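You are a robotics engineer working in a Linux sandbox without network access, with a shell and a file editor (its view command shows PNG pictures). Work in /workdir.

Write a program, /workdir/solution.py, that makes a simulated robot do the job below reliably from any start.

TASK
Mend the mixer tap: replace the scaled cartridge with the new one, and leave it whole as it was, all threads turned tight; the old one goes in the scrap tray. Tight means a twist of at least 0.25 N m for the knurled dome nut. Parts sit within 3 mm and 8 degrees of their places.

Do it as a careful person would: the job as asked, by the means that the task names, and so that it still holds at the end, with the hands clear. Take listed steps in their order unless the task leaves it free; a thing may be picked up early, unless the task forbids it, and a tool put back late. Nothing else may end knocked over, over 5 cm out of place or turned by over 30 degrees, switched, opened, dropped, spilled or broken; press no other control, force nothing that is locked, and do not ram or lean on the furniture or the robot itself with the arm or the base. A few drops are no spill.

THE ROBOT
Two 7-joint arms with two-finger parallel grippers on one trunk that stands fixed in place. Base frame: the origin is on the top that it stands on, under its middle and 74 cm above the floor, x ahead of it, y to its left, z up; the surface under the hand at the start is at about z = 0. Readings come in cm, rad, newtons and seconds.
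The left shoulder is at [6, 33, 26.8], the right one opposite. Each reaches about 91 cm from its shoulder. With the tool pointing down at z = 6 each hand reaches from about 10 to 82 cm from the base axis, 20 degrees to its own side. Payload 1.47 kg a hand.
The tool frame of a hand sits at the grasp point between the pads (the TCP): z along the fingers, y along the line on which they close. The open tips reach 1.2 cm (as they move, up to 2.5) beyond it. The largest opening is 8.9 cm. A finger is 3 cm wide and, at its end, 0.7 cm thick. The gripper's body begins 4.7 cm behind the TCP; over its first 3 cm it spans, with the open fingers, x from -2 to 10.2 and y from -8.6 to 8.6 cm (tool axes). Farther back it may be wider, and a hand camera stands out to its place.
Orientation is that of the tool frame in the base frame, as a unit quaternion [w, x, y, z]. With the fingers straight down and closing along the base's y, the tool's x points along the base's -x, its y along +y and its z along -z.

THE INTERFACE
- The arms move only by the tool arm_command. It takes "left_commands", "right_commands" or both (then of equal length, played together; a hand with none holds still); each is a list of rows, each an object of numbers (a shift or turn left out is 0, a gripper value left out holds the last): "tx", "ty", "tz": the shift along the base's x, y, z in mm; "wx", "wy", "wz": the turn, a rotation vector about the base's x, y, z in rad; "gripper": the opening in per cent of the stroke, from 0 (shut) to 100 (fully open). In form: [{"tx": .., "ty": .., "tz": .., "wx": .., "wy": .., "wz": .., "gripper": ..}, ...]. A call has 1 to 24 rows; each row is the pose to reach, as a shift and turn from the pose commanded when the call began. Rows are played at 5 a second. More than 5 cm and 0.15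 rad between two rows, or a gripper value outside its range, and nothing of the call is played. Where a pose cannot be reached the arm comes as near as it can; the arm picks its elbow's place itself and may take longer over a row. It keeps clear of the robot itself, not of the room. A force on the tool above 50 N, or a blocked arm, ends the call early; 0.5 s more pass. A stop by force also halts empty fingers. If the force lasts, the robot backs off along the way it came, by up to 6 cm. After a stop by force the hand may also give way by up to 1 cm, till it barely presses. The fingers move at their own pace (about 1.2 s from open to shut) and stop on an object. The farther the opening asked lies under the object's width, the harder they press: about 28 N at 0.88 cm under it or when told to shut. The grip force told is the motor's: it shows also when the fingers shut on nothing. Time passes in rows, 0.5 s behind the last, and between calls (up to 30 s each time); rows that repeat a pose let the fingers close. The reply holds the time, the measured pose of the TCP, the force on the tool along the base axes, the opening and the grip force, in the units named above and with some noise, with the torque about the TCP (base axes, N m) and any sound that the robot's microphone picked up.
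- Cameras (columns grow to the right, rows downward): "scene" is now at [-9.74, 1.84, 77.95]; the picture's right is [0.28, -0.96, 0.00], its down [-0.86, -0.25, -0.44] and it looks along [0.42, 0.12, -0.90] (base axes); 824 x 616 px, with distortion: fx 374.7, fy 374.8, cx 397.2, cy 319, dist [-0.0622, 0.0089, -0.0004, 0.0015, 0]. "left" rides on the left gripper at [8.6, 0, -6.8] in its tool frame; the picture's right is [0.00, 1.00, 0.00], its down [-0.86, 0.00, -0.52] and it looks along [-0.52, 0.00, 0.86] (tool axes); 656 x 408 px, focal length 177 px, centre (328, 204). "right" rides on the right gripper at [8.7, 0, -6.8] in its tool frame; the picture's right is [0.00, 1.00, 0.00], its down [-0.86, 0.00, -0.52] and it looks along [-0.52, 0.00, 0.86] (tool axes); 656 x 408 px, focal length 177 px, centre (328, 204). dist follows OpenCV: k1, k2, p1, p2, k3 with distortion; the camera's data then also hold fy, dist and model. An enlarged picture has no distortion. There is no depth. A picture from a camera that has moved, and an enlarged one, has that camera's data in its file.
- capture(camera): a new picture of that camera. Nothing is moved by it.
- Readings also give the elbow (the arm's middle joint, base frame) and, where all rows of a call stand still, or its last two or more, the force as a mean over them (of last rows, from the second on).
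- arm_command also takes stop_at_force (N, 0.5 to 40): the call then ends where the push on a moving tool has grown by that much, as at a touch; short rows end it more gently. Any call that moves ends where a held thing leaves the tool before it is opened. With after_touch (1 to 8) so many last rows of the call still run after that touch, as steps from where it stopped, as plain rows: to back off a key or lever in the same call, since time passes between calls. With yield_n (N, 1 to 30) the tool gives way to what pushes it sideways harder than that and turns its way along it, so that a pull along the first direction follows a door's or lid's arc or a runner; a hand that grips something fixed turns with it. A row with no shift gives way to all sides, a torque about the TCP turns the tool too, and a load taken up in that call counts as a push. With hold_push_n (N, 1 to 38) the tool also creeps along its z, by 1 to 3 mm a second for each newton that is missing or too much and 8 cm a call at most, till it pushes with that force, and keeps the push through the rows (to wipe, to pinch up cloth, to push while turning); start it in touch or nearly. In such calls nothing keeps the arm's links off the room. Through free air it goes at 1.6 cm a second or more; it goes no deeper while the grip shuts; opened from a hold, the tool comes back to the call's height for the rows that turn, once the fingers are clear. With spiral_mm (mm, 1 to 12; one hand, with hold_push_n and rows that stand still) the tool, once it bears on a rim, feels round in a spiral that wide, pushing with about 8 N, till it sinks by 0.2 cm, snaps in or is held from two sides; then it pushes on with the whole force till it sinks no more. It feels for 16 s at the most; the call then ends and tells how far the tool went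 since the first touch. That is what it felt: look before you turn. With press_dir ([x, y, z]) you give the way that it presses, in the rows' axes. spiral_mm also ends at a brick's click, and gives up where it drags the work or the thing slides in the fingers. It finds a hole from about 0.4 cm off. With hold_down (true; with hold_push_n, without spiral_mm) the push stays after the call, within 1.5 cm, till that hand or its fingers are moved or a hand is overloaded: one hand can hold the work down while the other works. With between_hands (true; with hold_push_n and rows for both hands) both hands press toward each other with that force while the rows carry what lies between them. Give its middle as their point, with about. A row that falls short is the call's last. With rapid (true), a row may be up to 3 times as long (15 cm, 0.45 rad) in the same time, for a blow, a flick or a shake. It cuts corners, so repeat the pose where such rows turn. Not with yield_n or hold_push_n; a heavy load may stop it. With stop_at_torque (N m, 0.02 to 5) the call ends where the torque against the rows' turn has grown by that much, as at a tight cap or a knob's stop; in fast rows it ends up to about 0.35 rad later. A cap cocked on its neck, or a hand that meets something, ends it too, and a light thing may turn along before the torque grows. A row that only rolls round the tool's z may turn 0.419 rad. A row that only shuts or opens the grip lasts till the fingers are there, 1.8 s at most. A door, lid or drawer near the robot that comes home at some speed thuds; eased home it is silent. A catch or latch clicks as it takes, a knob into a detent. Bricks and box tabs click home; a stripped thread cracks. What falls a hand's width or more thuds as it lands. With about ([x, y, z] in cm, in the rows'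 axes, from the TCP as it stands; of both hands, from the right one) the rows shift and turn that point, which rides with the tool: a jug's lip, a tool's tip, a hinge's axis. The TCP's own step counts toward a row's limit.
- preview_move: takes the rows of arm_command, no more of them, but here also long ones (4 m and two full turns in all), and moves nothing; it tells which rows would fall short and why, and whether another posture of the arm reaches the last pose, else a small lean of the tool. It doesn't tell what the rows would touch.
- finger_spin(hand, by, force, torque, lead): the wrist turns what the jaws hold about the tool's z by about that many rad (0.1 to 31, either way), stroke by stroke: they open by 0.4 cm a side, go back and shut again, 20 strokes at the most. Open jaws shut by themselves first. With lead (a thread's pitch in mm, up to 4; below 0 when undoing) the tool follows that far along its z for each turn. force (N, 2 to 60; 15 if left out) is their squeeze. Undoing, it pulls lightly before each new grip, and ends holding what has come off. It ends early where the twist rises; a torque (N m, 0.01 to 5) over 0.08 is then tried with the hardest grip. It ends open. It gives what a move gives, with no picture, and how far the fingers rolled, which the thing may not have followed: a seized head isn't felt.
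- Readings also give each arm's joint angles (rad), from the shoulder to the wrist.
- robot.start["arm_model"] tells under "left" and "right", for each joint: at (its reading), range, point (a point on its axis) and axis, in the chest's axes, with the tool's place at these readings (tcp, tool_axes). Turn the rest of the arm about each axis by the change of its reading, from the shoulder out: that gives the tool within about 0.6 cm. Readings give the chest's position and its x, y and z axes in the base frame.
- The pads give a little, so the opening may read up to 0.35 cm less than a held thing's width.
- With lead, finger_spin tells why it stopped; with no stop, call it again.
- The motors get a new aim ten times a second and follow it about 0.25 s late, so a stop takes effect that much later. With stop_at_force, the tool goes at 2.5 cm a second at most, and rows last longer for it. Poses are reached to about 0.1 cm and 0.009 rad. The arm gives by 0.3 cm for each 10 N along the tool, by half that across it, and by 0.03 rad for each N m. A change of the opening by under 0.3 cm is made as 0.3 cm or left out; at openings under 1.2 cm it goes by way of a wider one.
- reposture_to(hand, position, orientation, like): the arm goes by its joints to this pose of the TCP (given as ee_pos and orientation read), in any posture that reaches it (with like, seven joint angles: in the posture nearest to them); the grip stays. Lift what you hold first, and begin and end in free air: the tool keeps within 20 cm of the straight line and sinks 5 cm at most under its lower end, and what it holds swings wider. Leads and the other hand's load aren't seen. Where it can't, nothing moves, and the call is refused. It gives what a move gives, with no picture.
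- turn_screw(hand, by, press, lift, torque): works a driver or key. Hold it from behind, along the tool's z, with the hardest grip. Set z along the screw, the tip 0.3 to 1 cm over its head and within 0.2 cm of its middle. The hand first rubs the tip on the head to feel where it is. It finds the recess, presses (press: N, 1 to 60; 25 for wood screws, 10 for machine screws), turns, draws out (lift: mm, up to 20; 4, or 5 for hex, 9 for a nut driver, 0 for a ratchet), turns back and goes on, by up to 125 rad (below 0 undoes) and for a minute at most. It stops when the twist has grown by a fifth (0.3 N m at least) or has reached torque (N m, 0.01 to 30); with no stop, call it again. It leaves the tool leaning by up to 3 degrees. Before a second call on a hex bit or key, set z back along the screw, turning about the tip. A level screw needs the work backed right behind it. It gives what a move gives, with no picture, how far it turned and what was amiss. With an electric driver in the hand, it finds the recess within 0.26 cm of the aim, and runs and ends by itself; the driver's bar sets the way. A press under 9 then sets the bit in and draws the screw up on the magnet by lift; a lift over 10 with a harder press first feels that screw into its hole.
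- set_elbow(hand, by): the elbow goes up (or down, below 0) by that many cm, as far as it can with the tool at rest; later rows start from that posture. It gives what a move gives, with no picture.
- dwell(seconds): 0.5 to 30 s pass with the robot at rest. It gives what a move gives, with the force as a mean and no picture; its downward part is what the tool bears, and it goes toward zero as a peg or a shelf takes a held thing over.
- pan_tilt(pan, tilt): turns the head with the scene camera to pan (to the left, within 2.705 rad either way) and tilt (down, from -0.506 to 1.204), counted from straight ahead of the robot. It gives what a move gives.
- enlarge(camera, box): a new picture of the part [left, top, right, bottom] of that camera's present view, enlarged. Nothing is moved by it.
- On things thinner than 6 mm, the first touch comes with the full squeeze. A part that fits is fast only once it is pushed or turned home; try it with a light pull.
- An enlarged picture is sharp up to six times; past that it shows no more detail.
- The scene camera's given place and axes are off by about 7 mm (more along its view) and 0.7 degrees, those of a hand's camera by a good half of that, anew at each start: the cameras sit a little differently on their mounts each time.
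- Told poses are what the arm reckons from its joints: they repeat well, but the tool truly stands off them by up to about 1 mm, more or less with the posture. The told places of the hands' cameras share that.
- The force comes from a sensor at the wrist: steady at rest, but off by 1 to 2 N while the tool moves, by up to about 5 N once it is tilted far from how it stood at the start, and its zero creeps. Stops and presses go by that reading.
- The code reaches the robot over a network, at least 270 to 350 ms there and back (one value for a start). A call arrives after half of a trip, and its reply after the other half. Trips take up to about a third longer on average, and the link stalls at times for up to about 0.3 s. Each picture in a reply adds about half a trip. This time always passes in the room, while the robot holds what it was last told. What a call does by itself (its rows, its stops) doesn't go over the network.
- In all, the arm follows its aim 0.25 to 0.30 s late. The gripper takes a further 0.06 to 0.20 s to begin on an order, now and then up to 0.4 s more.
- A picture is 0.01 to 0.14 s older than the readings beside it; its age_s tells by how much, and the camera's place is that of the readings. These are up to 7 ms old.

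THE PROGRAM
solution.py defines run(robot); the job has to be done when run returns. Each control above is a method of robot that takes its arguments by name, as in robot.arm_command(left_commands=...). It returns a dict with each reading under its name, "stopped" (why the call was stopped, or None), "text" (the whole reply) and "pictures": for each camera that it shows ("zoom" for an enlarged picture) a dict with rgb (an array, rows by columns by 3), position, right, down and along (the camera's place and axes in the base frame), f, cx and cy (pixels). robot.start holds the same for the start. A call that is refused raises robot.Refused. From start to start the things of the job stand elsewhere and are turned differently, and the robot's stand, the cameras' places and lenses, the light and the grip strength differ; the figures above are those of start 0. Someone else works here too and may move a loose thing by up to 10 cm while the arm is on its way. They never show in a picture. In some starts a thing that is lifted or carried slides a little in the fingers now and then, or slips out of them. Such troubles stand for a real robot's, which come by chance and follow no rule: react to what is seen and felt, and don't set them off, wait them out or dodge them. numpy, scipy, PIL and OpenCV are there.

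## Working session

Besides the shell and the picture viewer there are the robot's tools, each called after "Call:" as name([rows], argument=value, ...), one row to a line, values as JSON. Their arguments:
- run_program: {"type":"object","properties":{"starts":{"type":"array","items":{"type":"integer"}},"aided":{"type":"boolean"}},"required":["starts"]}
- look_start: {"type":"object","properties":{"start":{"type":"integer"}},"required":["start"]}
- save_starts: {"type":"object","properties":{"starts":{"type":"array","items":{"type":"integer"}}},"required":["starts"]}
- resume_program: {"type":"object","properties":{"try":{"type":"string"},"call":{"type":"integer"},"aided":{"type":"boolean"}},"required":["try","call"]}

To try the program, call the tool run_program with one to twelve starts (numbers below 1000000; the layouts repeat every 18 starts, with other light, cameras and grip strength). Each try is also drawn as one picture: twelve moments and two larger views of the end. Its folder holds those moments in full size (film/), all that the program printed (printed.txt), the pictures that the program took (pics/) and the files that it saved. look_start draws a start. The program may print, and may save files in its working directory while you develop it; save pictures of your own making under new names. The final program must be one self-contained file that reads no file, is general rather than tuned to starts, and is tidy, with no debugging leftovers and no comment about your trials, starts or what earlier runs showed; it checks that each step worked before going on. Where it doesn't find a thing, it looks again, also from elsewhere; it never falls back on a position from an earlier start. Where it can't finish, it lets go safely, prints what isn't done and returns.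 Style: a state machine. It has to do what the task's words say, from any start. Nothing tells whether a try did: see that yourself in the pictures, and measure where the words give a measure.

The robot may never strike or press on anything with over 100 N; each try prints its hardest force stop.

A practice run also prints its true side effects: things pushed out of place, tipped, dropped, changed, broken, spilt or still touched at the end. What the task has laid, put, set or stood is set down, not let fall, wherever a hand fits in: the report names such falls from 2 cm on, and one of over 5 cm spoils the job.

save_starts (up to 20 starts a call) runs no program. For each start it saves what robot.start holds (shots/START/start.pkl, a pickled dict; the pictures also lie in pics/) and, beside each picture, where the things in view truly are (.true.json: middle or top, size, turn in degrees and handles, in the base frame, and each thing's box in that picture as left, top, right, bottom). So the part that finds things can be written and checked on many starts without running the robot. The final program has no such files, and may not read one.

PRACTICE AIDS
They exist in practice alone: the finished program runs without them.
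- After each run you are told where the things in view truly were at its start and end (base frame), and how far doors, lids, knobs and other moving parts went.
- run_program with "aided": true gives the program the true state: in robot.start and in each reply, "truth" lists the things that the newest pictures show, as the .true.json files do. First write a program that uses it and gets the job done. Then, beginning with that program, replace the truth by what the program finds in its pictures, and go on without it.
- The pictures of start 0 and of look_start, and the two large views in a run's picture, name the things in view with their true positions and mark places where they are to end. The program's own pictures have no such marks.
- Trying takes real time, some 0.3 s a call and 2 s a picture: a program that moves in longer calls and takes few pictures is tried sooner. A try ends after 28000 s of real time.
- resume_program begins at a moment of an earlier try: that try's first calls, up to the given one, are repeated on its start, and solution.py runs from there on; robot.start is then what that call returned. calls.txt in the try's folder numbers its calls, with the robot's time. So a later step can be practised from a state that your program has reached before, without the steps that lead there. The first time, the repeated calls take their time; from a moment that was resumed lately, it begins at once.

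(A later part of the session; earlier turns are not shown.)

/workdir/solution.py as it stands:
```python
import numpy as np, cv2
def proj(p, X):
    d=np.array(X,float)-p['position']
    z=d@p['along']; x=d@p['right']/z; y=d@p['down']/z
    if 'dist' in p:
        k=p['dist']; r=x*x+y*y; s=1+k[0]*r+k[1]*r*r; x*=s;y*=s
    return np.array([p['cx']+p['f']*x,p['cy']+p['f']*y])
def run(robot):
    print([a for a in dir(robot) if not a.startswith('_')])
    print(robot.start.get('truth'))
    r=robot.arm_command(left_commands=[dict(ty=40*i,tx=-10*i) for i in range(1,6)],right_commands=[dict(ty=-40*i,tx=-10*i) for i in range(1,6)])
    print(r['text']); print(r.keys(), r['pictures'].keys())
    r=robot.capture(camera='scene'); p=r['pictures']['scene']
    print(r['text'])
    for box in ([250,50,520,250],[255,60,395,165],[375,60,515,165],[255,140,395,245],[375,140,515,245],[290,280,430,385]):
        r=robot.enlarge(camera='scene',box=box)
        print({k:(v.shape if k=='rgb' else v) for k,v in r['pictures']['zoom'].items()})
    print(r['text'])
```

Call:
run_program(starts=[17], aided=true)

```text
start 17: the program ran to its end; ended at 6 s after 8 calls; force stops 0; side effects: none; picture: runs/003_start17/film.png
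truly, at the start (base frame, cm): new cartridge middle [22.4, -5.2, 3.3], turned -21.0 degrees; knurled dome nut middle [18.0, 10.0, 10.9], turned 0.0 degrees; tap lever middle [18.0, 6.5, 14.1], turned 0.0 degrees; scrap top [23.5, -18.8, 0.4], turned -57.0 degrees; leaflet middle [49.2, 2.0, 13.3], turned -94.0 degrees; scrap tray middle [23.5, -18.8, 1.5], turned -57.0 degrees
truly, at the end (base frame, cm): new cartridge middle [22.4, -5.2, 3.3], turned -21.0 degrees; knurled dome nut middle [18.0, 10.0, 10.9], turned 0.0 degrees; tap lever middle [18.0, 6.5, 14.1], turned 0.0 degrees; scrap top [23.5, -18.8, 0.4], turned -57.0 degrees
_grip_width: 8.88
right_grasp_force: 0.1
right_joint angles: [0.843, -0.843, -0.45, 2.042, -0.346, 1.873, -2.716]
right_elbow: [-4.8, -48.52, 49.8]
left joints allow a turn about the tool's z of: [1.571, -6.283]
right joints allow a turn about the tool's z of: [6.283, -1.571]
chest position: [0.0, -0.0, 26.81]
chest axes: [[1.0, 0.0, 0.0], [0.0, 1.0, 0.0], [0.0, 0.0, 1.0]]
head pan, tilt: [-0.021, 1.176]
dict_keys(['stopped', 'text', 't', 'left_ee_pos', 'left_orientation', 'left_ft_force', 'left_moment', 'left_grip_width', 'left_grasp_force', 'left_joint angles', 'left_elbow', 'right_ee_pos', 'right_orientation', 'right_ft_force', 'right_moment', 'right_grip_width', 'right_grasp_force', 'right_joint angles', 'right_elbow', "left joints allow a turn about the tool's z of", "right joints allow a turn about the tool's z of", 'chest position', 'chest axes', 'head pan, tilt', 'truth', 'pictures']) dict_keys([])
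taken
{'position': array([-9.92, -0.13, 77.6 ]), 'right': array([-0.0216, -0.9998,  0.    ]), 'down': array([-0.9232,  0.0199, -0.3839]), 'along': array([ 0.3838, -0.0083, -0.9234]), 'f': 1356.2, 'cx': 450.6, 'cy': 817.0, 'age_s': 0.039, 'rgb': (613, 824, 3)}
{'position': array([-9.92, -0.13, 77.6 ]), 'right': array([-0.0216, -0.9998,  0.    ]), 'down': array([-0.9232,  0.0199, -0.3839]), 'along': array([ 0.3838, -0.0083, -0.9234]), 'f': 2541.2, 'cx': 823.3, 'cy': 1471.3, 'age_s': 0.043, 'rgb': (613, 824, 3)}
{'position': array([-9.92, -0.13, 77.6 ]), 'right': array([-0.0216, -0.9998,  0.    ]), 'down': array([-0.9232,  0.0199, -0.3839]), 'along': array([ 0.3838, -0.0083, -0.9234]), 'f': 2564.2, 'cx': 140.0, 'cy': 1479.0, 'age_s': 0.047, 'rgb': (613, 824, 3)}
{'position': array([-9.92, -0.13, 77.6 ]), 'right': array([-0.0216, -0.9998,  0.    ]), 'down': array([-0.9232,  0.0199, -0.3839]), 'along': array([ 0.3838, -0.0083, -0.9234]), 'f': 2613.6, 'cx': 830.4, 'cy': 1034.9, 'age_s': 0.034, 'rgb': (613, 824, 3)}
{'position': array([-9.92, -0.13, 77.6 ]), 'right': array([-0.0216, -0.9998,  0.    ]), 'down': array([-0.9232,  0.0199, -0.3839]), 'along': array([ 0.3838, -0.0083, -0.9234]), 'f': 2629.0, 'cx': 135.2, 'cy': 1037.4, 'age_s': 0.038, 'rgb': (613, 824, 3)}
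{'position': array([-9.92, -0.13, 77.6 ]), 'right': array([-0.0216, -0.9998,  0.    ]), 'down': array([-0.9232,  0.0199, -0.3839]), 'along': array([ 0.3838, -0.0083, -0.9234]), 'f': 2669.4, 'cx': 630.2, 'cy': 227.4, 'age_s': 0.035, 'rgb': (613, 824, 3)}
5.82 times; it has an f, cx and cy of its own
```

```bash
cd /workdir; ls -R runs/003_start17; cat runs/003_start17/printed.txt | head -50; cat runs/003_start17/calls.txt
```

```text
runs/003_start17:
calls.txt
film
film.png
pics
printed.txt
solution.py

runs/003_start17/film:
00_0s.png
01_0s.png
02_0s.png
03_2s.png
04_2s.png
05_2s.png
06_2s.png
07_2s.png
08_2s.png
09_6s.png
10_6s.png
11_6s.png

runs/003_start17/pics:
000_left.json
000_left.png
000_right.json
000_right.png
000_scene.json
000_scene.png
002_scene.json
002_scene.png
003_zoom.json
003_zoom.png
004_zoom.json
004_zoom.png
005_zoom.json
005_zoom.png
006_zoom.json
006_zoom.png
007_zoom.json
007_zoom.png
008_zoom.json
008_zoom.png
['Refused', 'start']
[{'name': 'new cartridge', 'centre': [22.4, -5.2, 3.3], 'size': [4.0, 3.5, 6.5], 'yaw': -21.0, 'tilt': 0, 'foot_top_z': [0.0, 6.5]}, {'name': 'knurled dome nut', 'centre': [18.0, 10.0, 10.9], 'size': [5.2, 5.2, 2.6], 'yaw': 0.0, 'tilt': 0, 'foot_top_z': [9.6, 12.2]}, {'name': 'tap lever', 'centre': [18.0, 6.5, 14.1], 'size': [3.8, 10.7, 3.4], 'yaw': 0.0, 'tilt': 0, 'foot_top_z': [12.4, 15.8]}, {'name': 'scrap', 'top': [23.5, -18.8, 0.4], 'size': [12.4, 10.4], 'yaw': -57.0}, {'name': 'leaflet', 'centre': [49.2, 2.0, 13.3], 'size': [42.0, 19.3, 26.5], 'yaw': -94.0, 'tilt': 0, 'foot_top_z': [0.0, 26.5]}, {'name': 'scrap tray', 'centre': [23.5, -18.8, 1.5], 'size': [13.0, 11.0, 3.0], 'yaw': -57.0, 'tilt': 0, 'foot_top_z': [0.0, 3.0]}]
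t: 1.9
left_ee_pos: [30.03, 37.53, 33.45]
left_orientation: [0.0, 0.0, 1.0, -0.001]
left_ft_force: [0.0, -0.1, 0.2]
left_moment: [0.0, 0.0, 0.0]
left_grip_width: 8.88
left_grasp_force: 0.0
left_joint angles: [0.668, -0.974, -0.478, 2.365, -0.391, 1.684, -2.803]
left_elbow: [-9.49, 48.3, 47.12]
right_ee_pos: [31.09, -35.19, 42.28]
right_orientation: [0.0, 0.0, 1.0, 0.001]
right_ft_force: [0.1, 0.0, 0.2]
right_moment: [0.01, 0.01, -0.01]
right_grip_width: 8.88
right_grasp_force: 0.1
right_joint angles: [0.843, -0.843, -0.45, 2.042, -0.346, 1.873, -2.716]
right_elbow: [-4.8, -48.52, 49.8]
left joints allow a turn about the tool's z of: [1.571, -6.283]
right joints allow a turn about the tool's z of: [6.283, -1.571]
chest position: [0.0, -0.0, 26.81]
chest axes: [[1.0, 0.0, 0.0], [0.0, 1.0, 0.0], [0.0, 0.0, 1.0]]
head pan, tilt: [-0.021, 1.176]
dict_keys(['stopped', 'text', 't', 'left_ee_pos', 'left_orientation', 'left_ft_force', 'left_moment', 'left_grip_width', 'left_grasp_force', 'left_joint angles', 'left_elbow', 'right_ee_pos', 'right_orientation', 'right_ft_force', 'right_moment', 'right_grip_width', 'right_grasp_force', 'right_joint angles', 'right_elbow', "left joints allow a turn about the tool's z of", "right joints allow a turn about the tool's z of", 'chest position', 'chest axes', 'head pan, tilt', 'truth', 'pictures']) dict_keys([])
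taken
{'position': array([-9.92, -0.13, 77.6 ]), 'right': array([-0.0216, -0.9998,  0.    ]), 'down': array([-0.9232,  0.0199, -0.3839]), 'along': array([ 0.3838, -0.0083, -0.9234]), 'f': 1356.2, 'cx': 450.6, 'cy': 817.0, 'age_s': 0.039, 'rgb': (613, 824, 3)}
{'position': array([-9.92, -0.13, 77.6 ]), 'right': array([-0.0216, -0.9998,  0.    ]), 'down': array([-0.9232,  0.0199, -0.3839]), 'along': array([ 0.3838, -0.0083, -0.9234]), 'f': 2541.2, 'cx': 823.3, 'cy': 1471.3, 'age_s': 0.043, 'rgb': (613, 824, 3)}
{'position': array([-9.92, -0.13, 77.6 ]), 'right': array([-0.0216, -0.9998,  0.    ]), 'down': array([-0.9232,  0.0199, -0.3839]), 'along': array([ 0.3838, -0.0083, -0.9234]), 'f': 2564.2, 'cx': 140.0, 'cy': 1479.0, 'age_s': 0.047, 'rgb': (613, 824, 3)}
{'position': array([-9.92, -0.13, 77.6 ]), 'right': array([-0.0216, -0.9998,  0.    ]), 'down': array([-0.9232,  0.0199, -0.3839]), 'along': array([ 0.3838, -0.0083, -0.9234]), 'f': 2613.6, 'cx': 830.4, 'cy': 1034.9, 'age_s': 0.034, 'rgb': (613, 824, 3)}
{'position': array([-9.92, -0.13, 77.6 ]), 'right': array([-0.0216, -0.9998,  0.    ]), 'down': array([-0.9232,  0.0199, -0.3839]), 'along': array([ 0.3838, -0.0083, -0.9234]), 'f': 2629.0, 'cx': 135.2, 'cy': 1037.4, 'age_s': 0.038, 'rgb': (613, 824, 3)}
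{'position': array([-9.92, -0.13, 77.6 ]), 'right': array([-0.0216, -0.9998,  0.    ]), 'down': array([-0.9232,  0.0199, -0.3839]), 'along': array([ 0.3838, -0.0083, -0.9234]), 'f': 2669.4, 'cx': 630.2, 'cy': 227.4, 'age_s': 0.035, 'rgb': (613, 824, 3)}
5.82 times; it has an f, cx and cy of its own
1 1.9 s arm_command
2 2.3 s capture
3 2.8 s enlarge
4 3.4 s enlarge
5 3.9 s enlarge
6 4.5 s enlarge
7 5.0 s enlarge
8 5.6 s enlarge
```

```bash
cd /workdir; cat > dev/mont.py <<'E'
import sys,cv2,numpy as np
out,cols,w=sys.argv[1],int(sys.argv[2]),int(sys.argv[3])
fs=sys.argv[4:]
ims=[]
for f in fs:
    i=cv2.imread(f); i=cv2.resize(i,(w,int(w*i.shape[0]/i.shape[1])),interpolation=cv2.INTER_AREA if i.shape[1]>w else cv2.INTER_CUBIC)
    cv2.putText(i,'/'.join(f.split('/')[-3:]).replace('/pics','').replace('.png',''),(3,12),cv2.FONT_HERSHEY_SIMPLEX,0.42,(0,255,255),1)
    ims.append(i)
h=max(i.shape[0] for i in ims)
ims=[np.pad(i,((0,h-i.shape[0]),(0,0),(0,0))) for i in ims]
while len(ims)%cols: ims.append(np.zeros_like(ims[0]))
cv2.imwrite(out,np.vstack([np.hstack(ims[k:k+cols]) for k in range(0,len(ims),cols)]))
E
python3 dev/mont.py dev/m.png 2 824 runs/003_start17/pics/00[4-7]_zoom.png
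```

```text
(no output)
```

View /workdir/dev/m.png

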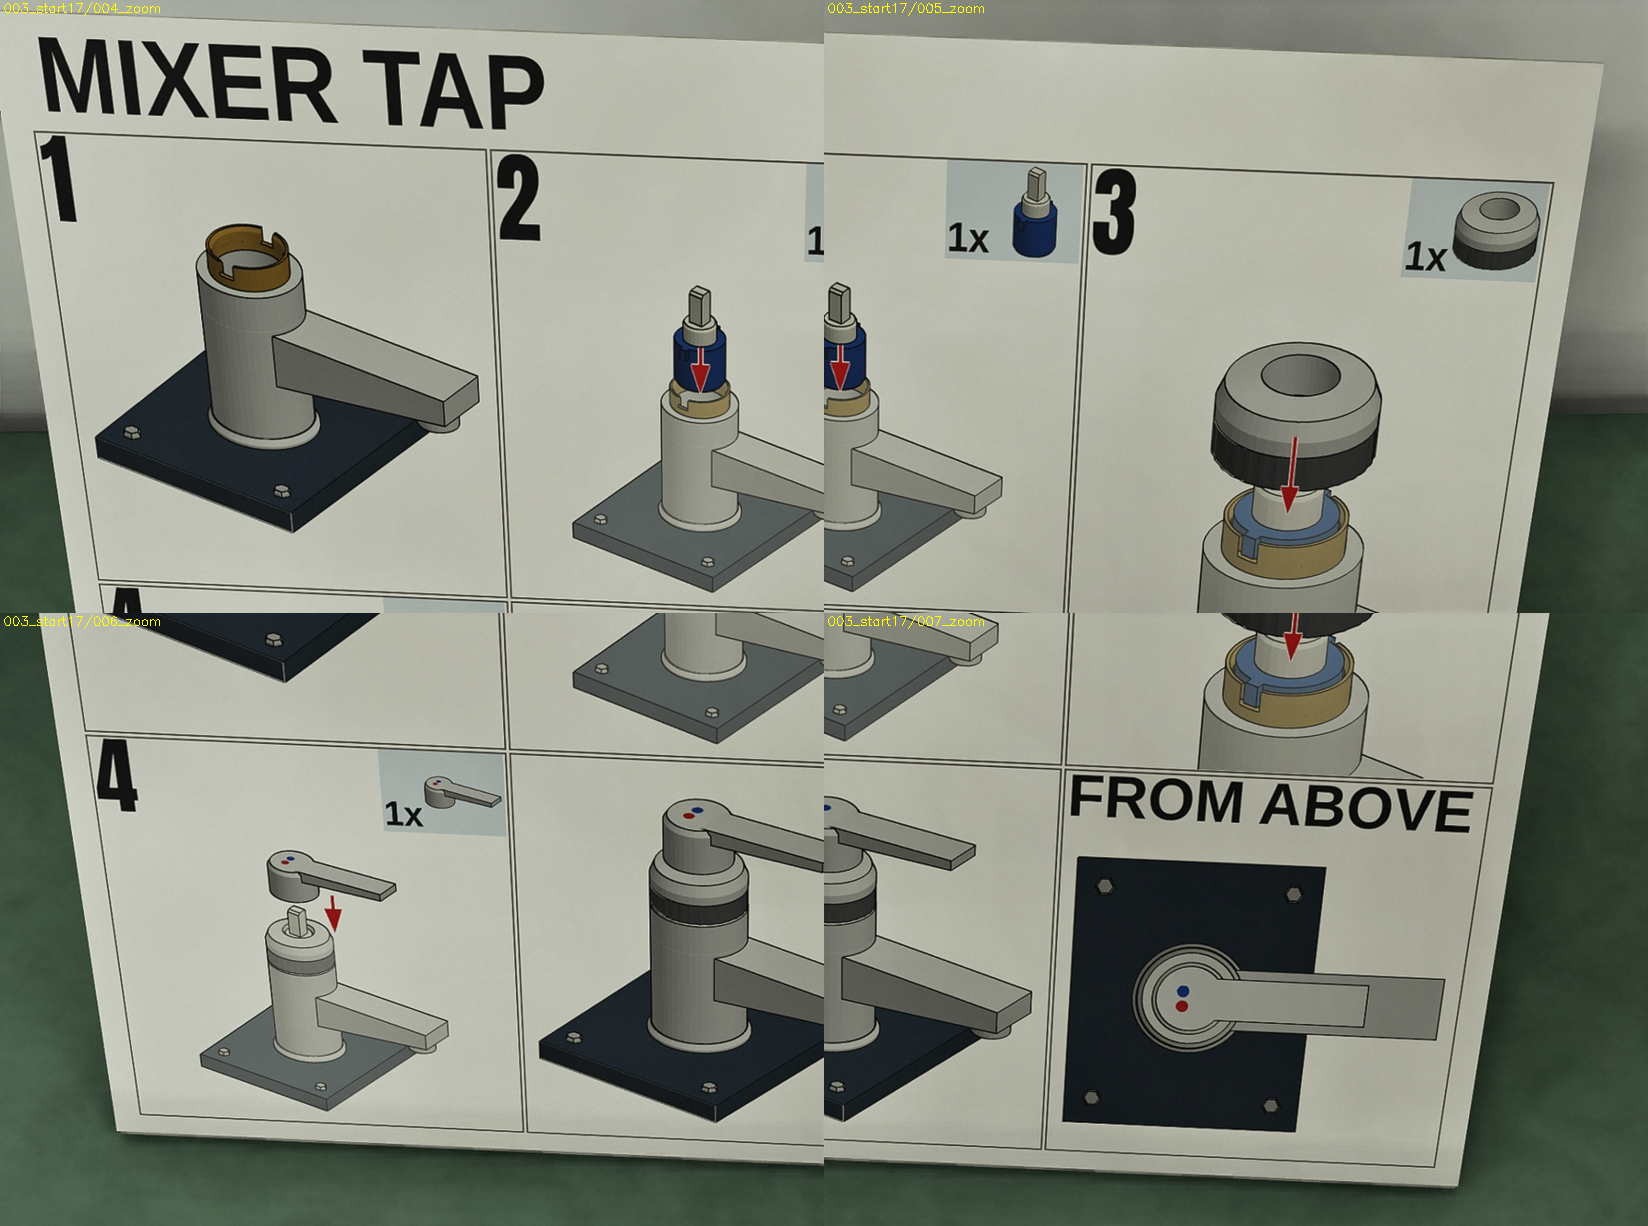

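View /workdir/runs/003_start17/pics/008_zoom.png

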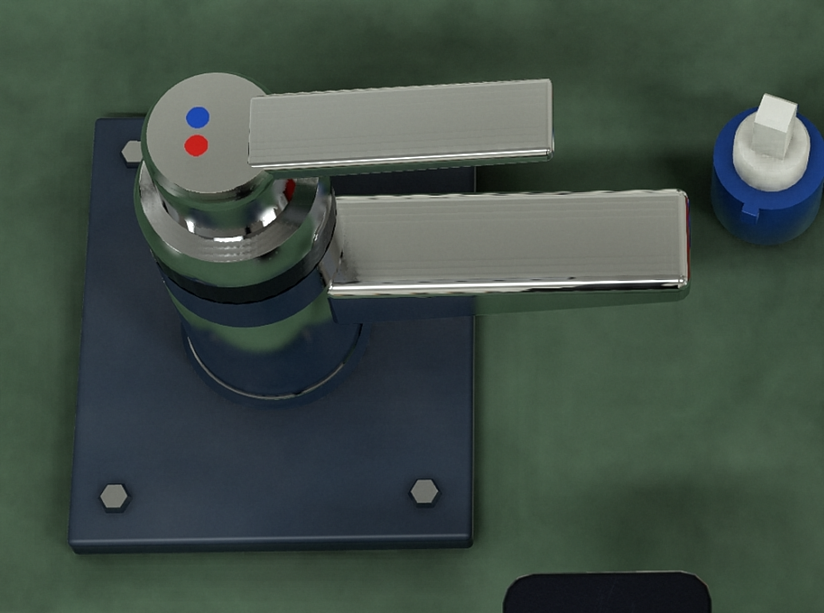

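```bash
cd /workdir
cat > dev/xlib.py <<'E'
import numpy as np, cv2, pickle, time
from scipy.spatial.transform import Rotation as Rot
np.set_printoptions(precision=3,suppress=True,linewidth=160)
def quatR(q): return Rot.from_quat([q[1],q[2],q[3],q[0]]).as_matrix()
def downR(a):
    c,s=np.cos(a),np.sin(a)
    return np.array([[c,s,0],[s,-c,0],[0,0,-1.]])
def proj(p, X):
    d=np.array(X,float)-p['position']
    z=d@p['along']; x=d@p['right']/z; y=d@p['down']/z
    if 'dist' in p:
        k=p['dist']; r=x*x+y*y; s=1+k[0]*r+k[1]*r*r; x=x*s;y=y*s
    return np.stack([p['cx']+p['f']*x,p['cy']+p['f']*y],-1)
class X:
    def __init__(s,robot):
        s.r=robot; s.last=dict(robot.start); s.n=0; s.log=[]
    def call(s,name,**k):
        r=getattr(s.r,name)(**k); s.n+=1
        if 'left_ee_pos' in r: s.last=r
        s.reply=r
        return r
    def pose(s,h): return np.array(s.last[h+'_ee_pos']),quatR(s.last[h+'_orientation'])
    def yaw(s,h):
        R=s.pose(h)[1]; return np.arctan2(R[1,0],R[0,0])
    def show(s,h,tag=''):
        l=s.last
        print(f"[{s.n}] {tag} t={l['t']} p={l[h+'_ee_pos']} yaw={np.degrees(s.yaw(h)):.1f} F={l[h+'_ft_force']} M={l[h+'_moment']} w={l[h+'_grip_width']} g={l[h+'_grasp_force']} q={l[h+'_joint angles']} stop={l['stopped']}")
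        ex=[x for x in l['text'].split('\n') if not x.startswith(('t:','left','right','chest','head'))]
        if ex: print('     ',ex)
    def truth(s,*names):
        for t in s.reply.get('truth',[]):
            if not names or any(n in t['name'] for n in names): print('     T',t)
    def rel(s,h,d=(0,0,0),dyaw=0,grip=None,step=4.0,n=None,hold=0,**k):
        d=np.array(d,float)
        n=n or max(1,int(np.ceil(np.linalg.norm(d)/step)),int(np.ceil(abs(dyaw)/0.14)))
        while n+hold>24:
            f=20/n; s.rel(h,d*f,dyaw*f,grip,n=20,**k); d=d*(1-f); dyaw*=1-f; n-=20
        rows=[]
        for i in list(range(1,n+1))+[n]*hold:
            f=i/n; row=dict(tx=d[0]*10*f,ty=d[1]*10*f,tz=d[2]*10*f,wz=dyaw*f)
            if grip is not None: row['gripper']=min(100,grip/8.9*100)
            rows.append(row)
        return s.call('arm_command',**{h+'_commands':rows},**k)
    def goto(s,h,p,dyaw=0,**k):
        return s.rel(h,np.array(p,float)-s.pose(h)[0],dyaw,**k)
    def zoom(s,cam,P,half,tag=None,h=None):
        if cam=='scene':
            pic=s.call('capture',camera=cam)['pictures'][cam]
        else:
            p,R=s.pose(cam)
            pic=dict(position=p+R@[8.65,0,-6.8],right=R[:,1],down=R@[-.856,0,-.517],along=R@[-.517,0,.856],f=176.7,cx=328,cy=204)
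        u=proj(pic,P); W,H=(824,616) if cam=='scene' else (656,408)
        hw=half*pic['f']/((np.array(P)-pic['position'])@pic['along'])*W/H; hh=hw*H/W
        u=np.clip(u,[hw,hh],[W-hw,H-hh])
        r=s.call('enlarge',camera=cam,box=[float(v) for v in (u[0]-hw,u[1]-hh,u[0]+hw,u[1]+hh)])
        print('   zoom',s.n,tag,r['text'],r['pictures']['zoom']['rgb'].shape,r['pictures']['zoom']['f'])
        s.log.append(dict(n=s.n,tag=tag,cam=cam,pic=r['pictures']['zoom'],truth=r.get('truth'),state={k:v for k,v in s.last.items() if k not in('pictures','truth')}))
        pickle.dump(s.log,open('log.pkl','wb'))
        return r['pictures']['zoom']
E
cat > dev/x1.py <<'E'
def run(robot):
    x=X(robot); h='left'
    T=np.array([23,15,0.])
    x.goto('right',[31,-35,34]); x.show('right')
    x.goto(h,[30,15,30]); x.show(h)
    x.goto(h,[23,15,21]); x.show(h)
    x.call('capture',camera=h); x.truth()
    x.zoom(h,T+[0,-3,12],6,'tap')
    x.rel(h,dyaw=np.pi/2); x.show(h)
    x.zoom(h,T+[0,-3,12],6,'tap')
    x.rel(h,dyaw=np.pi/2); x.show(h)
    x.zoom(h,T+[0,-3,12],6,'tap')
    x.goto(h,[23,15,13.9],step=2); x.show(h)
    x.zoom(h,T+[0,0,13],4,'tap')
    x.zoom('scene',T+[0,0,16],12,'tap')
    x.rel(h,dyaw=-np.pi/2); x.show(h)
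E
cat dev/xlib.py dev/x1.py > solution.py; sed -i '$d' solution.py; tail -3 solution.py
```

```text
    x.goto(h,[23,15,13.9],step=2); x.show(h)
    x.zoom(h,T+[0,0,13],4,'tap')
    x.zoom('scene',T+[0,0,16],12,'tap')
```

```bash
cd /workdir; cat > dev/x1.py <<'E'
def run(robot):
    x=X(robot); h='left'
    T=np.array([23,15,0.])
    x.goto('right',[31,-35,34]); x.show('right')
    x.goto(h,[30,15,30]); x.show(h)
    x.goto(h,[23,15,21]); x.show(h)
    x.call('capture',camera=h); x.truth()
    x.zoom(h,T+[0,-3,12],6,'tap')
    x.rel(h,dyaw=np.pi); x.show(h)
    x.zoom(h,T+[0,-3,12],6,'tap')
    x.rel(h,dyaw=-np.pi/2); x.show(h)
    x.zoom(h,T+[0,-3,12],6,'tap')
    x.goto(h,[23,15,13.9],step=2); x.show(h)
    x.call('capture',camera=h)
    x.rel(h,grip=0); x.show(h)
    x.call('dwell',seconds=0.5); x.show(h)
    x.call('capture',camera=h)
    for i in range(8):
        x.rel(h,[0,0,0.25]); x.show(h); x.truth('lever')
    x.rel(h,[0,0,4]); x.show(h)
    x.call('capture',camera=h); x.truth()
    x.zoom(h,T+[0,0,12],4,'stem')
    x.zoom('scene',T+[0,0,16],12,'tap')
E
cat dev/xlib.py dev/x1.py > solution.py
```

```text
(no output)
```

Call:
run_program(starts=[3], aided=true)

```text
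start 3: the program ran to its end; ended at 31 s after 27 calls; force stops 0; side effects: mx lever is still touched; picture: runs/004_start3/film.png
truly, at the start (base frame, cm): new cartridge middle [15.7, 23.6, 3.3], turned -70.0 degrees; knurled dome nut middle [23.0, 15.0, 10.9], turned 0.0 degrees; tap lever middle [23.0, 11.5, 14.1], turned 0.0 degrees; scrap top [29.2, -13.9, 0.4], turned -87.0 degrees; leaflet middle [53.1, 4.7, 13.3], turned -69.0 degrees; scrap tray middle [29.2, -13.9, 1.5], turned -87.0 degrees
truly, at the end (base frame, cm): new cartridge middle [15.7, 23.6, 3.3], turned -70.0 degrees; knurled dome nut middle [23.0, 15.0, 10.9], turned 0.0 degrees; tap lever middle [22.9, 11.6, 19.6], turned 0.0 degrees; scaled cartridge middle [23.0, 15.0, 11.0], turned 0.0 degrees; scrap top [29.2, -13.9, 0.4], turned -87.0 degrees; leaflet middle [53.1, 4.7, 13.3], turned -69.0 degrees; scrap tray middle [29.2, -13.9, 1.5], turned -87.0 degrees
'yaw': 0.0, 'tilt': 0, 'foot_top_z': [12.8, 16.3]}
[19]  t=24.8 p=[22.97, 14.97, 15.2] yaw=97.9 F=[0.0, -0.1, -1.6] M=[0.03, 0.0, 0.0] w=3.76 g=25.6 q=[-0.271, -1.288, 0.963, 2.8, 0.916, 1.489, 1.716] stop=None
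     T {'name': 'tap lever', 'centre': [23.0, 11.6, 14.8], 'size': [3.8, 10.7, 3.4], 'yaw': 0.0, 'tilt': 0, 'foot_top_z': [13.1, 16.6]}
[20]  t=25.8 p=[22.97, 14.96, 15.43] yaw=97.9 F=[0.1, -0.1, -1.7] M=[0.02, 0.01, -0.01] w=3.76 g=25.9 q=[-0.272, -1.288, 0.956, 2.796, 0.909, 1.494, 1.716] stop=None
     T {'name': 'tap lever', 'centre': [23.0, 11.6, 15.1], 'size': [3.8, 10.7, 3.4], 'yaw': 0.0, 'tilt': 0, 'foot_top_z': [13.4, 16.8]}
[21]  t=26.8 p=[22.97, 14.98, 15.64] yaw=97.9 F=[0.0, -0.3, -1.9] M=[0.05, 0.01, 0.0] w=3.76 g=25.7 q=[-0.272, -1.288, 0.948, 2.793, 0.902, 1.499, 1.717] stop=None
     T {'name': 'tap lever', 'centre': [22.9, 11.6, 15.3], 'size': [3.8, 10.7, 3.4], 'yaw': 0.0, 'tilt': 0, 'foot_top_z': [13.6, 17.0]}
[22]  t=27.8 p=[22.96, 14.96, 15.94] yaw=97.9 F=[-0.1, -0.4, -1.7] M=[0.03, -0.01, -0.01] w=3.76 g=25.9 q=[-0.274, -1.288, 0.941, 2.787, 0.894, 1.504, 1.717] stop=None
     T {'name': 'tap lever', 'centre': [22.9, 11.6, 15.6], 'size': [3.8, 10.7, 3.4], 'yaw': 0.0, 'tilt': 0, 'foot_top_z': [13.9, 17.3]}
[23]  t=28.8 p=[22.93, 14.97, 20.01] yaw=97.9 F=[-0.1, -0.3, -1.4] M=[0.05, -0.02, 0.0] w=3.76 g=25.9 q=[-0.307, -1.29, 0.831, 2.702, 0.792, 1.593, 1.721] stop=None
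     T {'name': 'new cartridge', 'centre': [15.7, 23.6, 3.3], 'size': [4.0, 3.5, 6.5], 'yaw': -70.0, 'tilt': 0, 'foot_top_z': [0.0, 6.5]}
     T {'name': 'knurled dome nut', 'centre': [23.0, 15.0, 10.9], 'size': [5.2, 5.2, 2.6], 'yaw': 0.0, 'tilt': 0, 'foot_top_z': [9.6, 12.2]}
     T {'name': 'tap lever', 'centre': [22.9, 11.6, 19.6], 'size': [3.8, 10.7, 3.4], 'yaw': 0.0, 'tilt': 0, 'foot_top_z': [17.9, 21.3]}
     T {'name': 'scaled cartridge', 'centre': [23.0, 15.0, 11.0], 'size': [4.0, 3.5, 6.5], 'yaw': 0.0, 'tilt': 0, 'foot_top_z': [7.7, 14.2]}
     T {'name': 'scrap', 'top': [29.2, -13.9, 0.4], 'size': [12.4, 10.4], 'yaw': -87.0}
     T {'name': 'leaflet', 'centre': [53.1, 4.7, 13.3], 'size': [42.0, 19.3, 26.5], 'yaw': -69.0, 'tilt': 0, 'foot_top_z': [0.0, 26.5]}
     T {'name': 'scrap tray', 'centre': [29.2, -13.9, 1.5], 'size': [13.0, 11.0, 3.0], 'yaw': -87.0, 'tilt': 0, 'foot_top_z': [0.0, 3.0]}
   zoom 25 stem 4.94 times; it has an f, cx and cy of its own (408, 656, 3) 872.7
   zoom 27 tap 4.45 times; it has an f, cx and cy of its own (613, 824, 3) 1759.1
```

```bash
cd /workdir; head -38 runs/004_start3/printed.txt | grep -v "T {'name': '\(new\|scrap\|leaf\|knur\)"; ls runs/004_start3/pics/*.png;  python3 dev/mont.py dev/m.png 3 656 $(ls runs/004_start3/pics/*.png | grep -v 000_ | grep -v 026)
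```

```text
[1]  t=2.9 p=[30.91, -34.97, 34.0] yaw=180.0 F=[0.4, 0.3, 0.3] M=[-0.04, 0.05, 0.0] w=8.88 g=0.0 q=[0.534, -0.866, -0.365, 2.351, -0.274, 1.62, -2.862] stop=None
[2]  t=5.6 p=[30.01, 14.98, 29.97] yaw=180.0 F=[-0.1, 0.1, -0.2] M=[-0.02, -0.01, 0.0] w=8.88 g=0.1 q=[-0.826, -1.237, 0.794, 2.299, 0.777, 1.85, 2.902] stop=None
[3]  t=7.0 p=[22.96, 15.01, 20.95] yaw=180.0 F=[-0.2, 0.2, -0.3] M=[-0.03, -0.02, 0.0] w=8.88 g=0.0 q=[-0.56, -1.538, 0.852, 2.644, 0.902, 1.859, 2.965] stop=None
     T {'name': 'tap lever', 'centre': [23.0, 11.5, 14.1], 'size': [3.8, 10.7, 3.4], 'yaw': 0.0, 'tilt': 0, 'foot_top_z': [12.4, 15.8]}
   zoom 5 tap 3.46 times; it has an f, cx and cy of its own (408, 656, 3) 610.7
[6]  t=9.1 p=[23.0, 15.03, 20.99] yaw=-172.2 F=[0.0, -0.1, -0.2] M=[0.01, 0.0, 0.0] w=8.88 g=0.1 q=[-0.616, -1.592, 0.85, 2.634, 0.923, 1.915, 3.06] stop=None
   zoom 7 tap 3.42 times; it has an f, cx and cy of its own (408, 656, 3) 603.7
[8]  t=12.7 p=[23.06, 15.07, 20.98] yaw=97.9 F=[-0.1, 0.0, -0.1] M=[0.0, -0.01, 0.0] w=8.88 g=0.1 q=[-0.311, -1.269, 0.803, 2.677, 0.761, 1.604, 1.726] stop=None
   zoom 9 tap 3.76 times; it has an f, cx and cy of its own (408, 656, 3) 664.2
[10]  t=14.8 p=[22.87, 14.99, 13.87] yaw=98.1 F=[-0.1, 0.1, -0.2] M=[-0.01, -0.01, -0.01] w=8.88 g=0.0 q=[-0.264, -1.274, 1.004, 2.82, 0.948, 1.459, 1.721] stop=None
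[12]  t=17.5 p=[22.99, 14.98, 14.1] yaw=97.5 F=[2.1, 1.4, 3.9] M=[0.02, -0.02, -0.07] w=4.76 g=24.5 q=[-0.258, -1.278, 0.997, 2.82, 0.944, 1.456, 1.714] stop=None
[13]  t=18.8 p=[22.99, 14.98, 14.1] yaw=97.5 F=[2.1, 1.4, 3.9] M=[0.02, -0.04, -0.06] w=4.76 g=24.3 q=[-0.258, -1.279, 0.997, 2.82, 0.944, 1.456, 1.714] stop=None
[15]  t=20.8 p=[23.02, 14.9, 14.46] yaw=97.7 F=[0.8, 0.2, 6.2] M=[0.04, 0.04, -0.01] w=3.76 g=25.8 q=[-0.267, -1.288, 0.988, 2.813, 0.941, 1.471, 1.712] stop=None
      ['heard: pop']
     T {'name': 'tap lever', 'centre': [23.0, 11.5, 14.1], 'size': [3.8, 10.7, 3.4], 'yaw': 0.0, 'tilt': 0, 'foot_top_z': [12.4, 15.8]}
[16]  t=21.8 p=[22.96, 14.97, 14.47] yaw=97.9 F=[2.2, -1.3, -0.5] M=[0.01, -0.04, -0.02] w=3.76 g=25.5 q=[-0.265, -1.29, 0.986, 2.815, 0.939, 1.473, 1.712] stop=None
     T {'name': 'tap lever', 'centre': [22.9, 11.6, 14.1], 'size': [3.8, 10.7, 3.4], 'yaw': 0.0, 'tilt': 0, 'foot_top_z': [12.4, 15.8]}
[17]  t=22.8 p=[22.98, 14.95, 14.65] yaw=97.9 F=[1.4, -1.2, -1.4] M=[0.0, -0.04, 0.0] w=3.76 g=25.5 q=[-0.269, -1.288, 0.983, 2.81, 0.934, 1.478, 1.714] stop=None
     T {'name': 'tap lever', 'centre': [23.0, 11.6, 14.3], 'size': [3.8, 10.7, 3.4], 'yaw': 0.0, 'tilt': 0, 'foot_top_z': [12.6, 16.0]}
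[18]  t=23.8 p=[22.97, 14.97, 14.88] yaw=97.9 F=[0.0, -0.1, -1.8] M=[0.02, -0.01, 0.0] w=3.76 g=26.2 q=[-0.271, -1.288, 0.974, 2.805, 0.925, 1.484, 1.714] stop=None
     T {'name': 'tap lever', 'centre': [23.0, 11.6, 14.5], 'size': [3.8, 10.7, 3.4], 'yaw': 0.0, 'tilt': 0, 'foot_top_z': [12.8, 16.3]}
[19]  t=24.8 p=[22.97, 14.97, 15.2] yaw=97.9 F=[0.0, -0.1, -1.6] M=[0.03, 0.0, 0.0] w=3.76 g=25.6 q=[-0.271, -1.288, 0.963, 2.8, 0.916, 1.489, 1.716] stop=None
     T {'name': 'tap lever', 'centre': [23.0, 11.6, 14.8], 'size': [3.8, 10.7, 3.4], 'yaw': 0.0, 'tilt': 0, 'foot_top_z': [13.1, 16.6]}
[20]  t=25.8 p=[22.97, 14.96, 15.43] yaw=97.9 F=[0.1, -0.1, -1.7] M=[0.02, 0.01, -0.01] w=3.76 g=25.9 q=[-0.272, -1.288, 0.956, 2.796, 0.909, 1.494, 1.716] stop=None
     T {'name': 'tap lever', 'centre': [23.0, 11.6, 15.1], 'size': [3.8, 10.7, 3.4], 'yaw': 0.0, 'tilt': 0, 'foot_top_z': [13.4, 16.8]}
[21]  t=26.8 p=[22.97, 14.98, 15.64] yaw=97.9 F=[0.0, -0.3, -1.9] M=[0.05, 0.01, 0.0] w=3.76 g=25.7 q=[-0.272, -1.288, 0.948, 2.793, 0.902, 1.499, 1.717] stop=None
     T {'name': 'tap lever', 'centre': [22.9, 11.6, 15.3], 'size': [3.8, 10.7, 3.4], 'yaw': 0.0, 'tilt': 0, 'foot_top_z': [13.6, 17.0]}
[22]  t=27.8 p=[22.96, 14.96, 15.94] yaw=97.9 F=[-0.1, -0.4, -1.7] M=[0.03, -0.01, -0.01] w=3.76 g=25.9 q=[-0.274, -1.288, 0.941, 2.787, 0.894, 1.504, 1.717] stop=None
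     T {'name': 'tap lever', 'centre': [22.9, 11.6, 15.6], 'size': [3.8, 10.7, 3.4], 'yaw': 0.0, 'tilt': 0, 'foot_top_z': [13.9, 17.3]}
[23]  t=28.8 p=[22.93, 14.97, 20.01] yaw=97.9 F=[-0.1, -0.3, -1.4] M=[0.05, -0.02, 0.0] w=3.76 g=25.9 q=[-0.307, -1.29, 0.831, 2.702, 0.792, 1.593, 1.721] stop=None
     T {'name': 'tap lever', 'centre': [22.9, 11.6, 19.6], 'size': [3.8, 10.7, 3.4], 'yaw': 0.0, 'tilt': 0, 'foot_top_z': [17.9, 21.3]}
runs/004_start3/pics/000_left.png
runs/004_start3/pics/000_right.png
runs/004_start3/pics/000_scene.png
runs/004_start3/pics/005_left.png
runs/004_start3/pics/006_zoom.png
runs/004_start3/pics/008_zoom.png
runs/004_start3/pics/011_zoom.png
runs/004_start3/pics/013_left.png
runs/004_start3/pics/017_left.png
runs/004_start3/pics/028_left.png
runs/004_start3/pics/029_zoom.png
runs/004_start3/pics/030_scene.png
runs/004_start3/pics/031_zoom.png
```

View /workdir/dev/m.png

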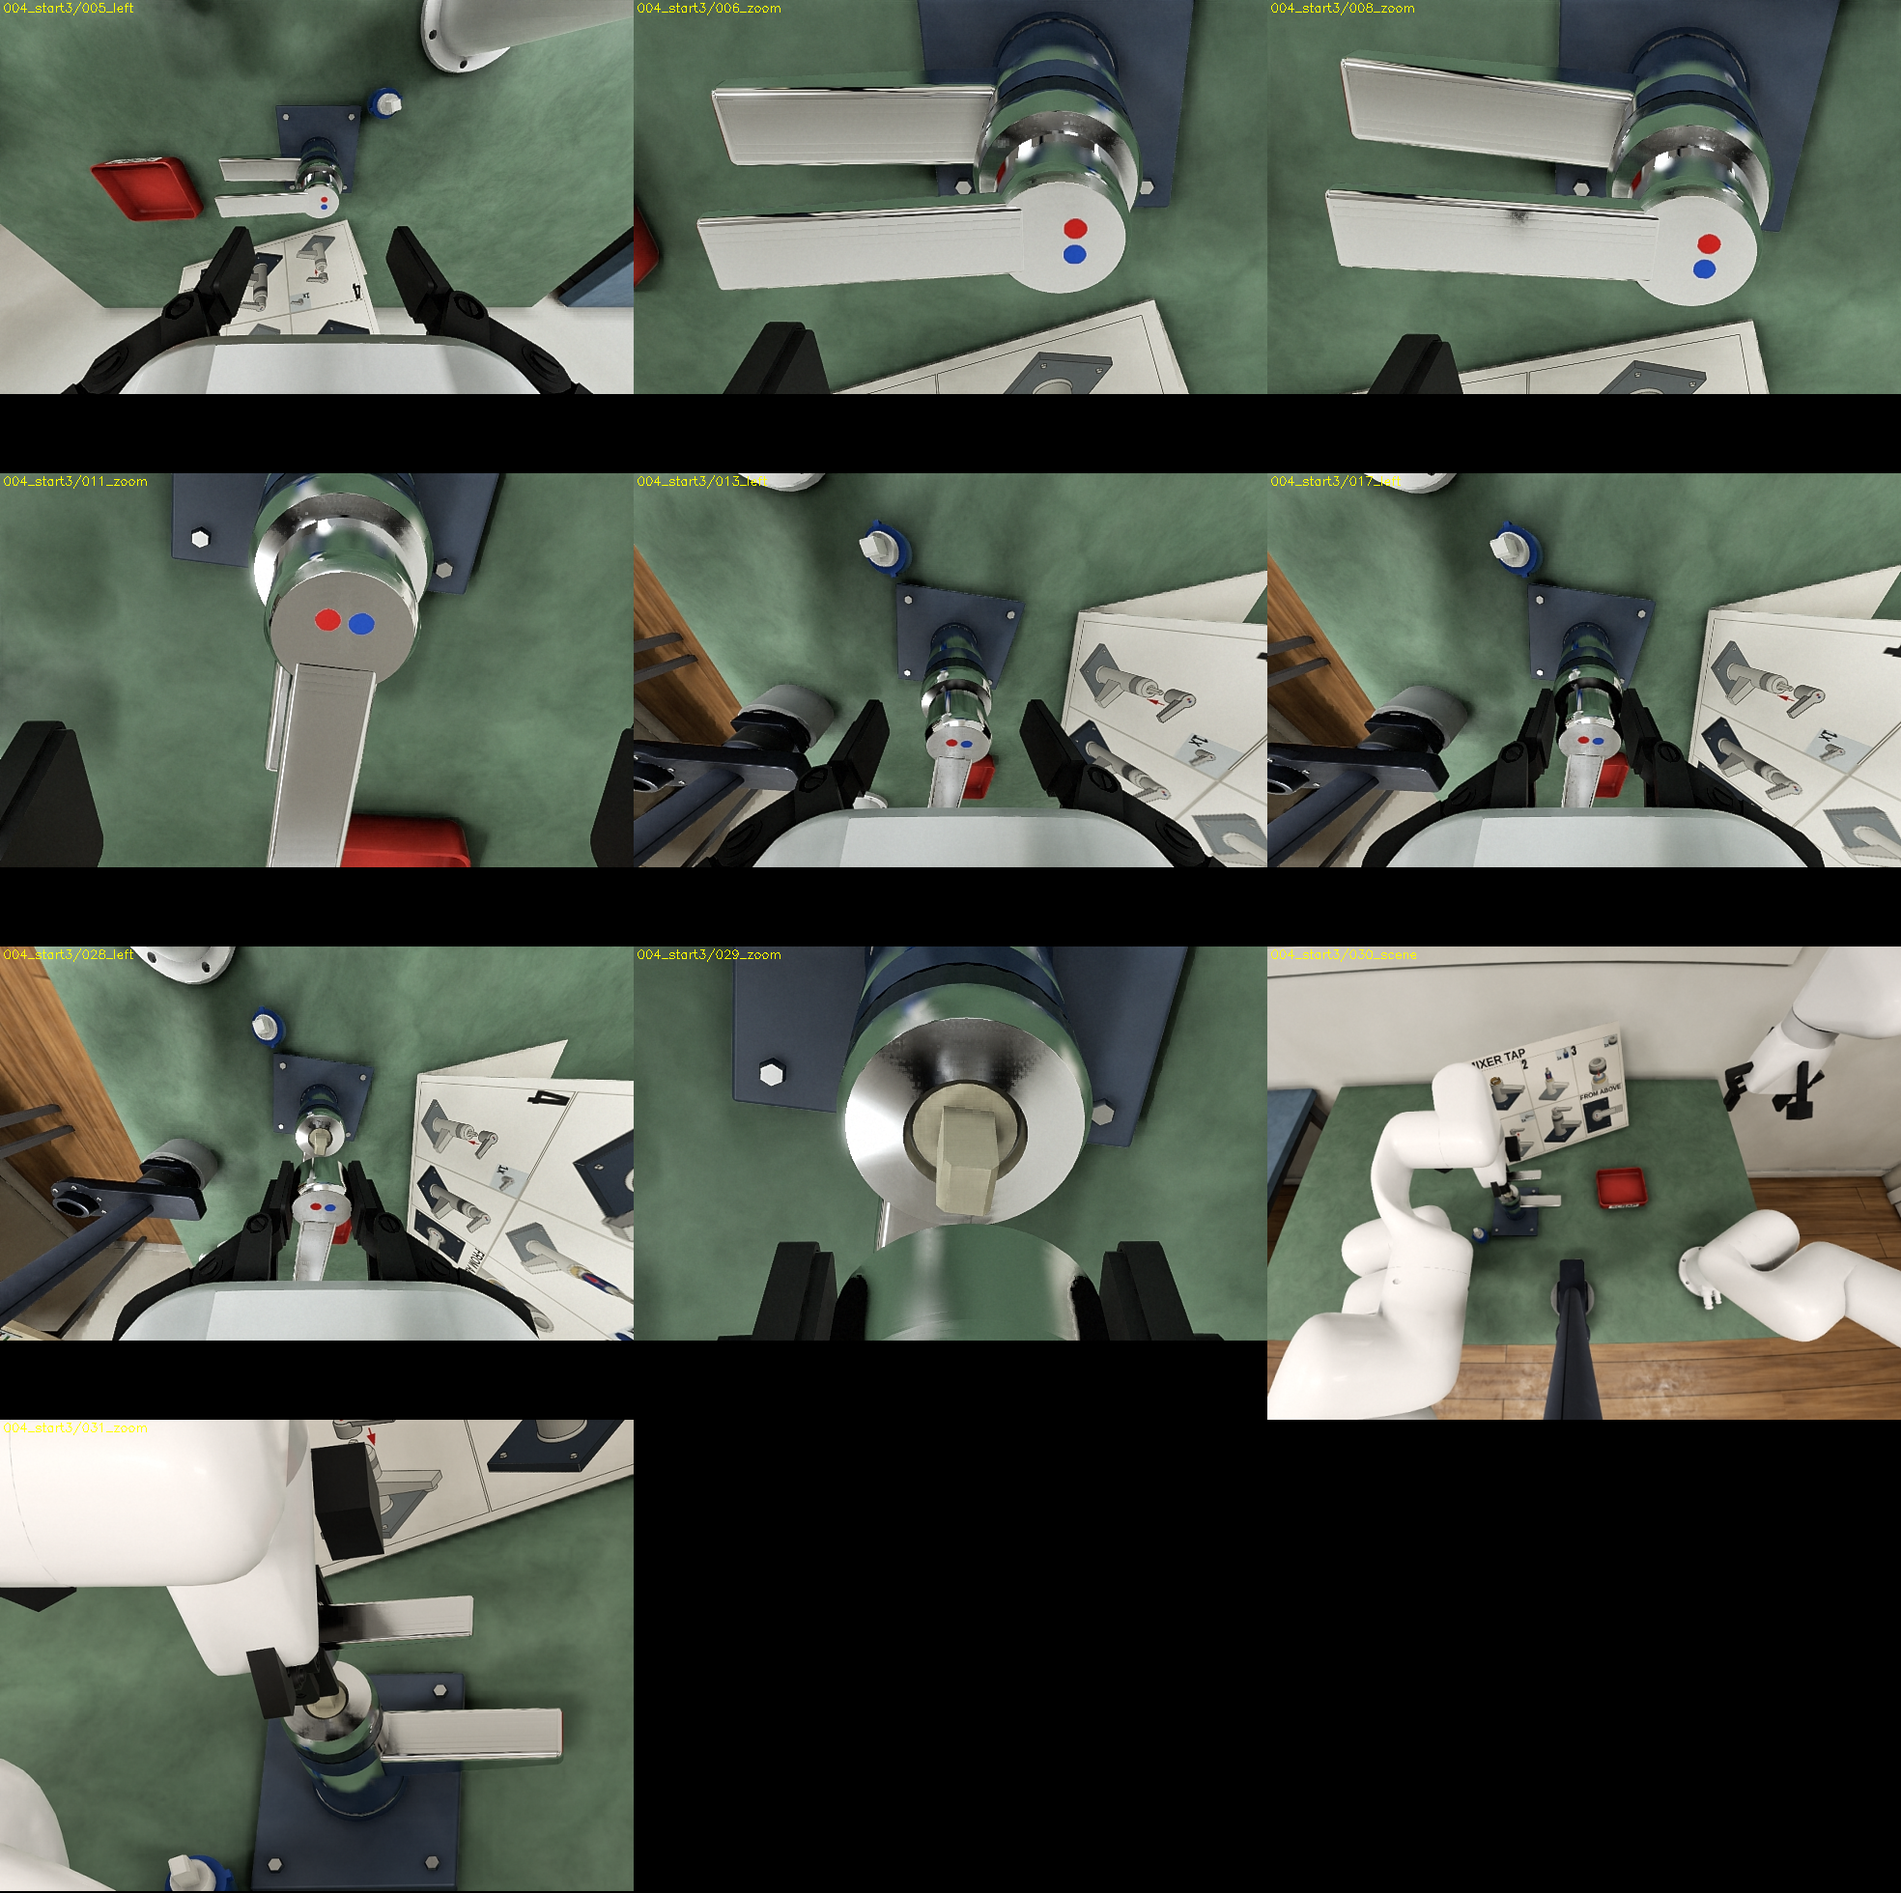

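```bash
cd /workdir
cat > dev/x2.py <<'E'
def run(robot):
    x=X(robot); h='left'
    T=np.array([23,15,0.])
    x.goto('right',[31,-35,34])
    x.goto(h,[30,15,30],-np.pi/2); x.show(h)
    x.goto(h,[23,15,21]); x.goto(h,[23,15,21]); x.show(h)
    x.zoom(h,T+[0,0,8],6,'tap')
    x.goto(h,[23,15,15.1],step=2,grip=5.5); x.goto(h,[23,15,15.1]); x.show(h)
    x.rel(h,grip=0); x.show(h)
    x.zoom(h,T+[0,0,15],3,'lever in hand')
    for i in range(6):
        x.rel(h,[0,0,0.15]); x.show(h)
    x.rel(h,[0,0,5]); x.show(h)
    x.goto(h,[30,35,20]); x.show(h)
    x.goto(h,[30,35,4]); x.show(h)
    x.rel(h,[0,0,-2],n=10,stop_at_force=3); x.show(h)
    x.rel(h,grip=6); x.show(h)
    x.rel(h,[0,0,8]); x.show(h)
    x.zoom(h,[30,33,2],6,'lever down'); x.truth()
    x.goto(h,[30,35,20]); x.goto(h,[23,15,20],grip=7); x.goto(h,[23,15,20]);
    x.zoom(h,T+[0,0,12],3.5,'nut on')
    x.goto(h,[23,15,12.1],step=2); x.goto(h,[23,15,12.1]); x.show(h)
    x.rel(h,grip=0); x.show(h)
    x.zoom(h,T+[0,0,11.5],3.5,'nut gripped')
    for i in range(4):
        r=x.call('finger_spin',hand=h,by=-3.14,force=40,lead=-1.5); x.show(h); x.truth('nut')
E
cat dev/xlib.py dev/x2.py > solution.py
```

```text
(no output)
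```

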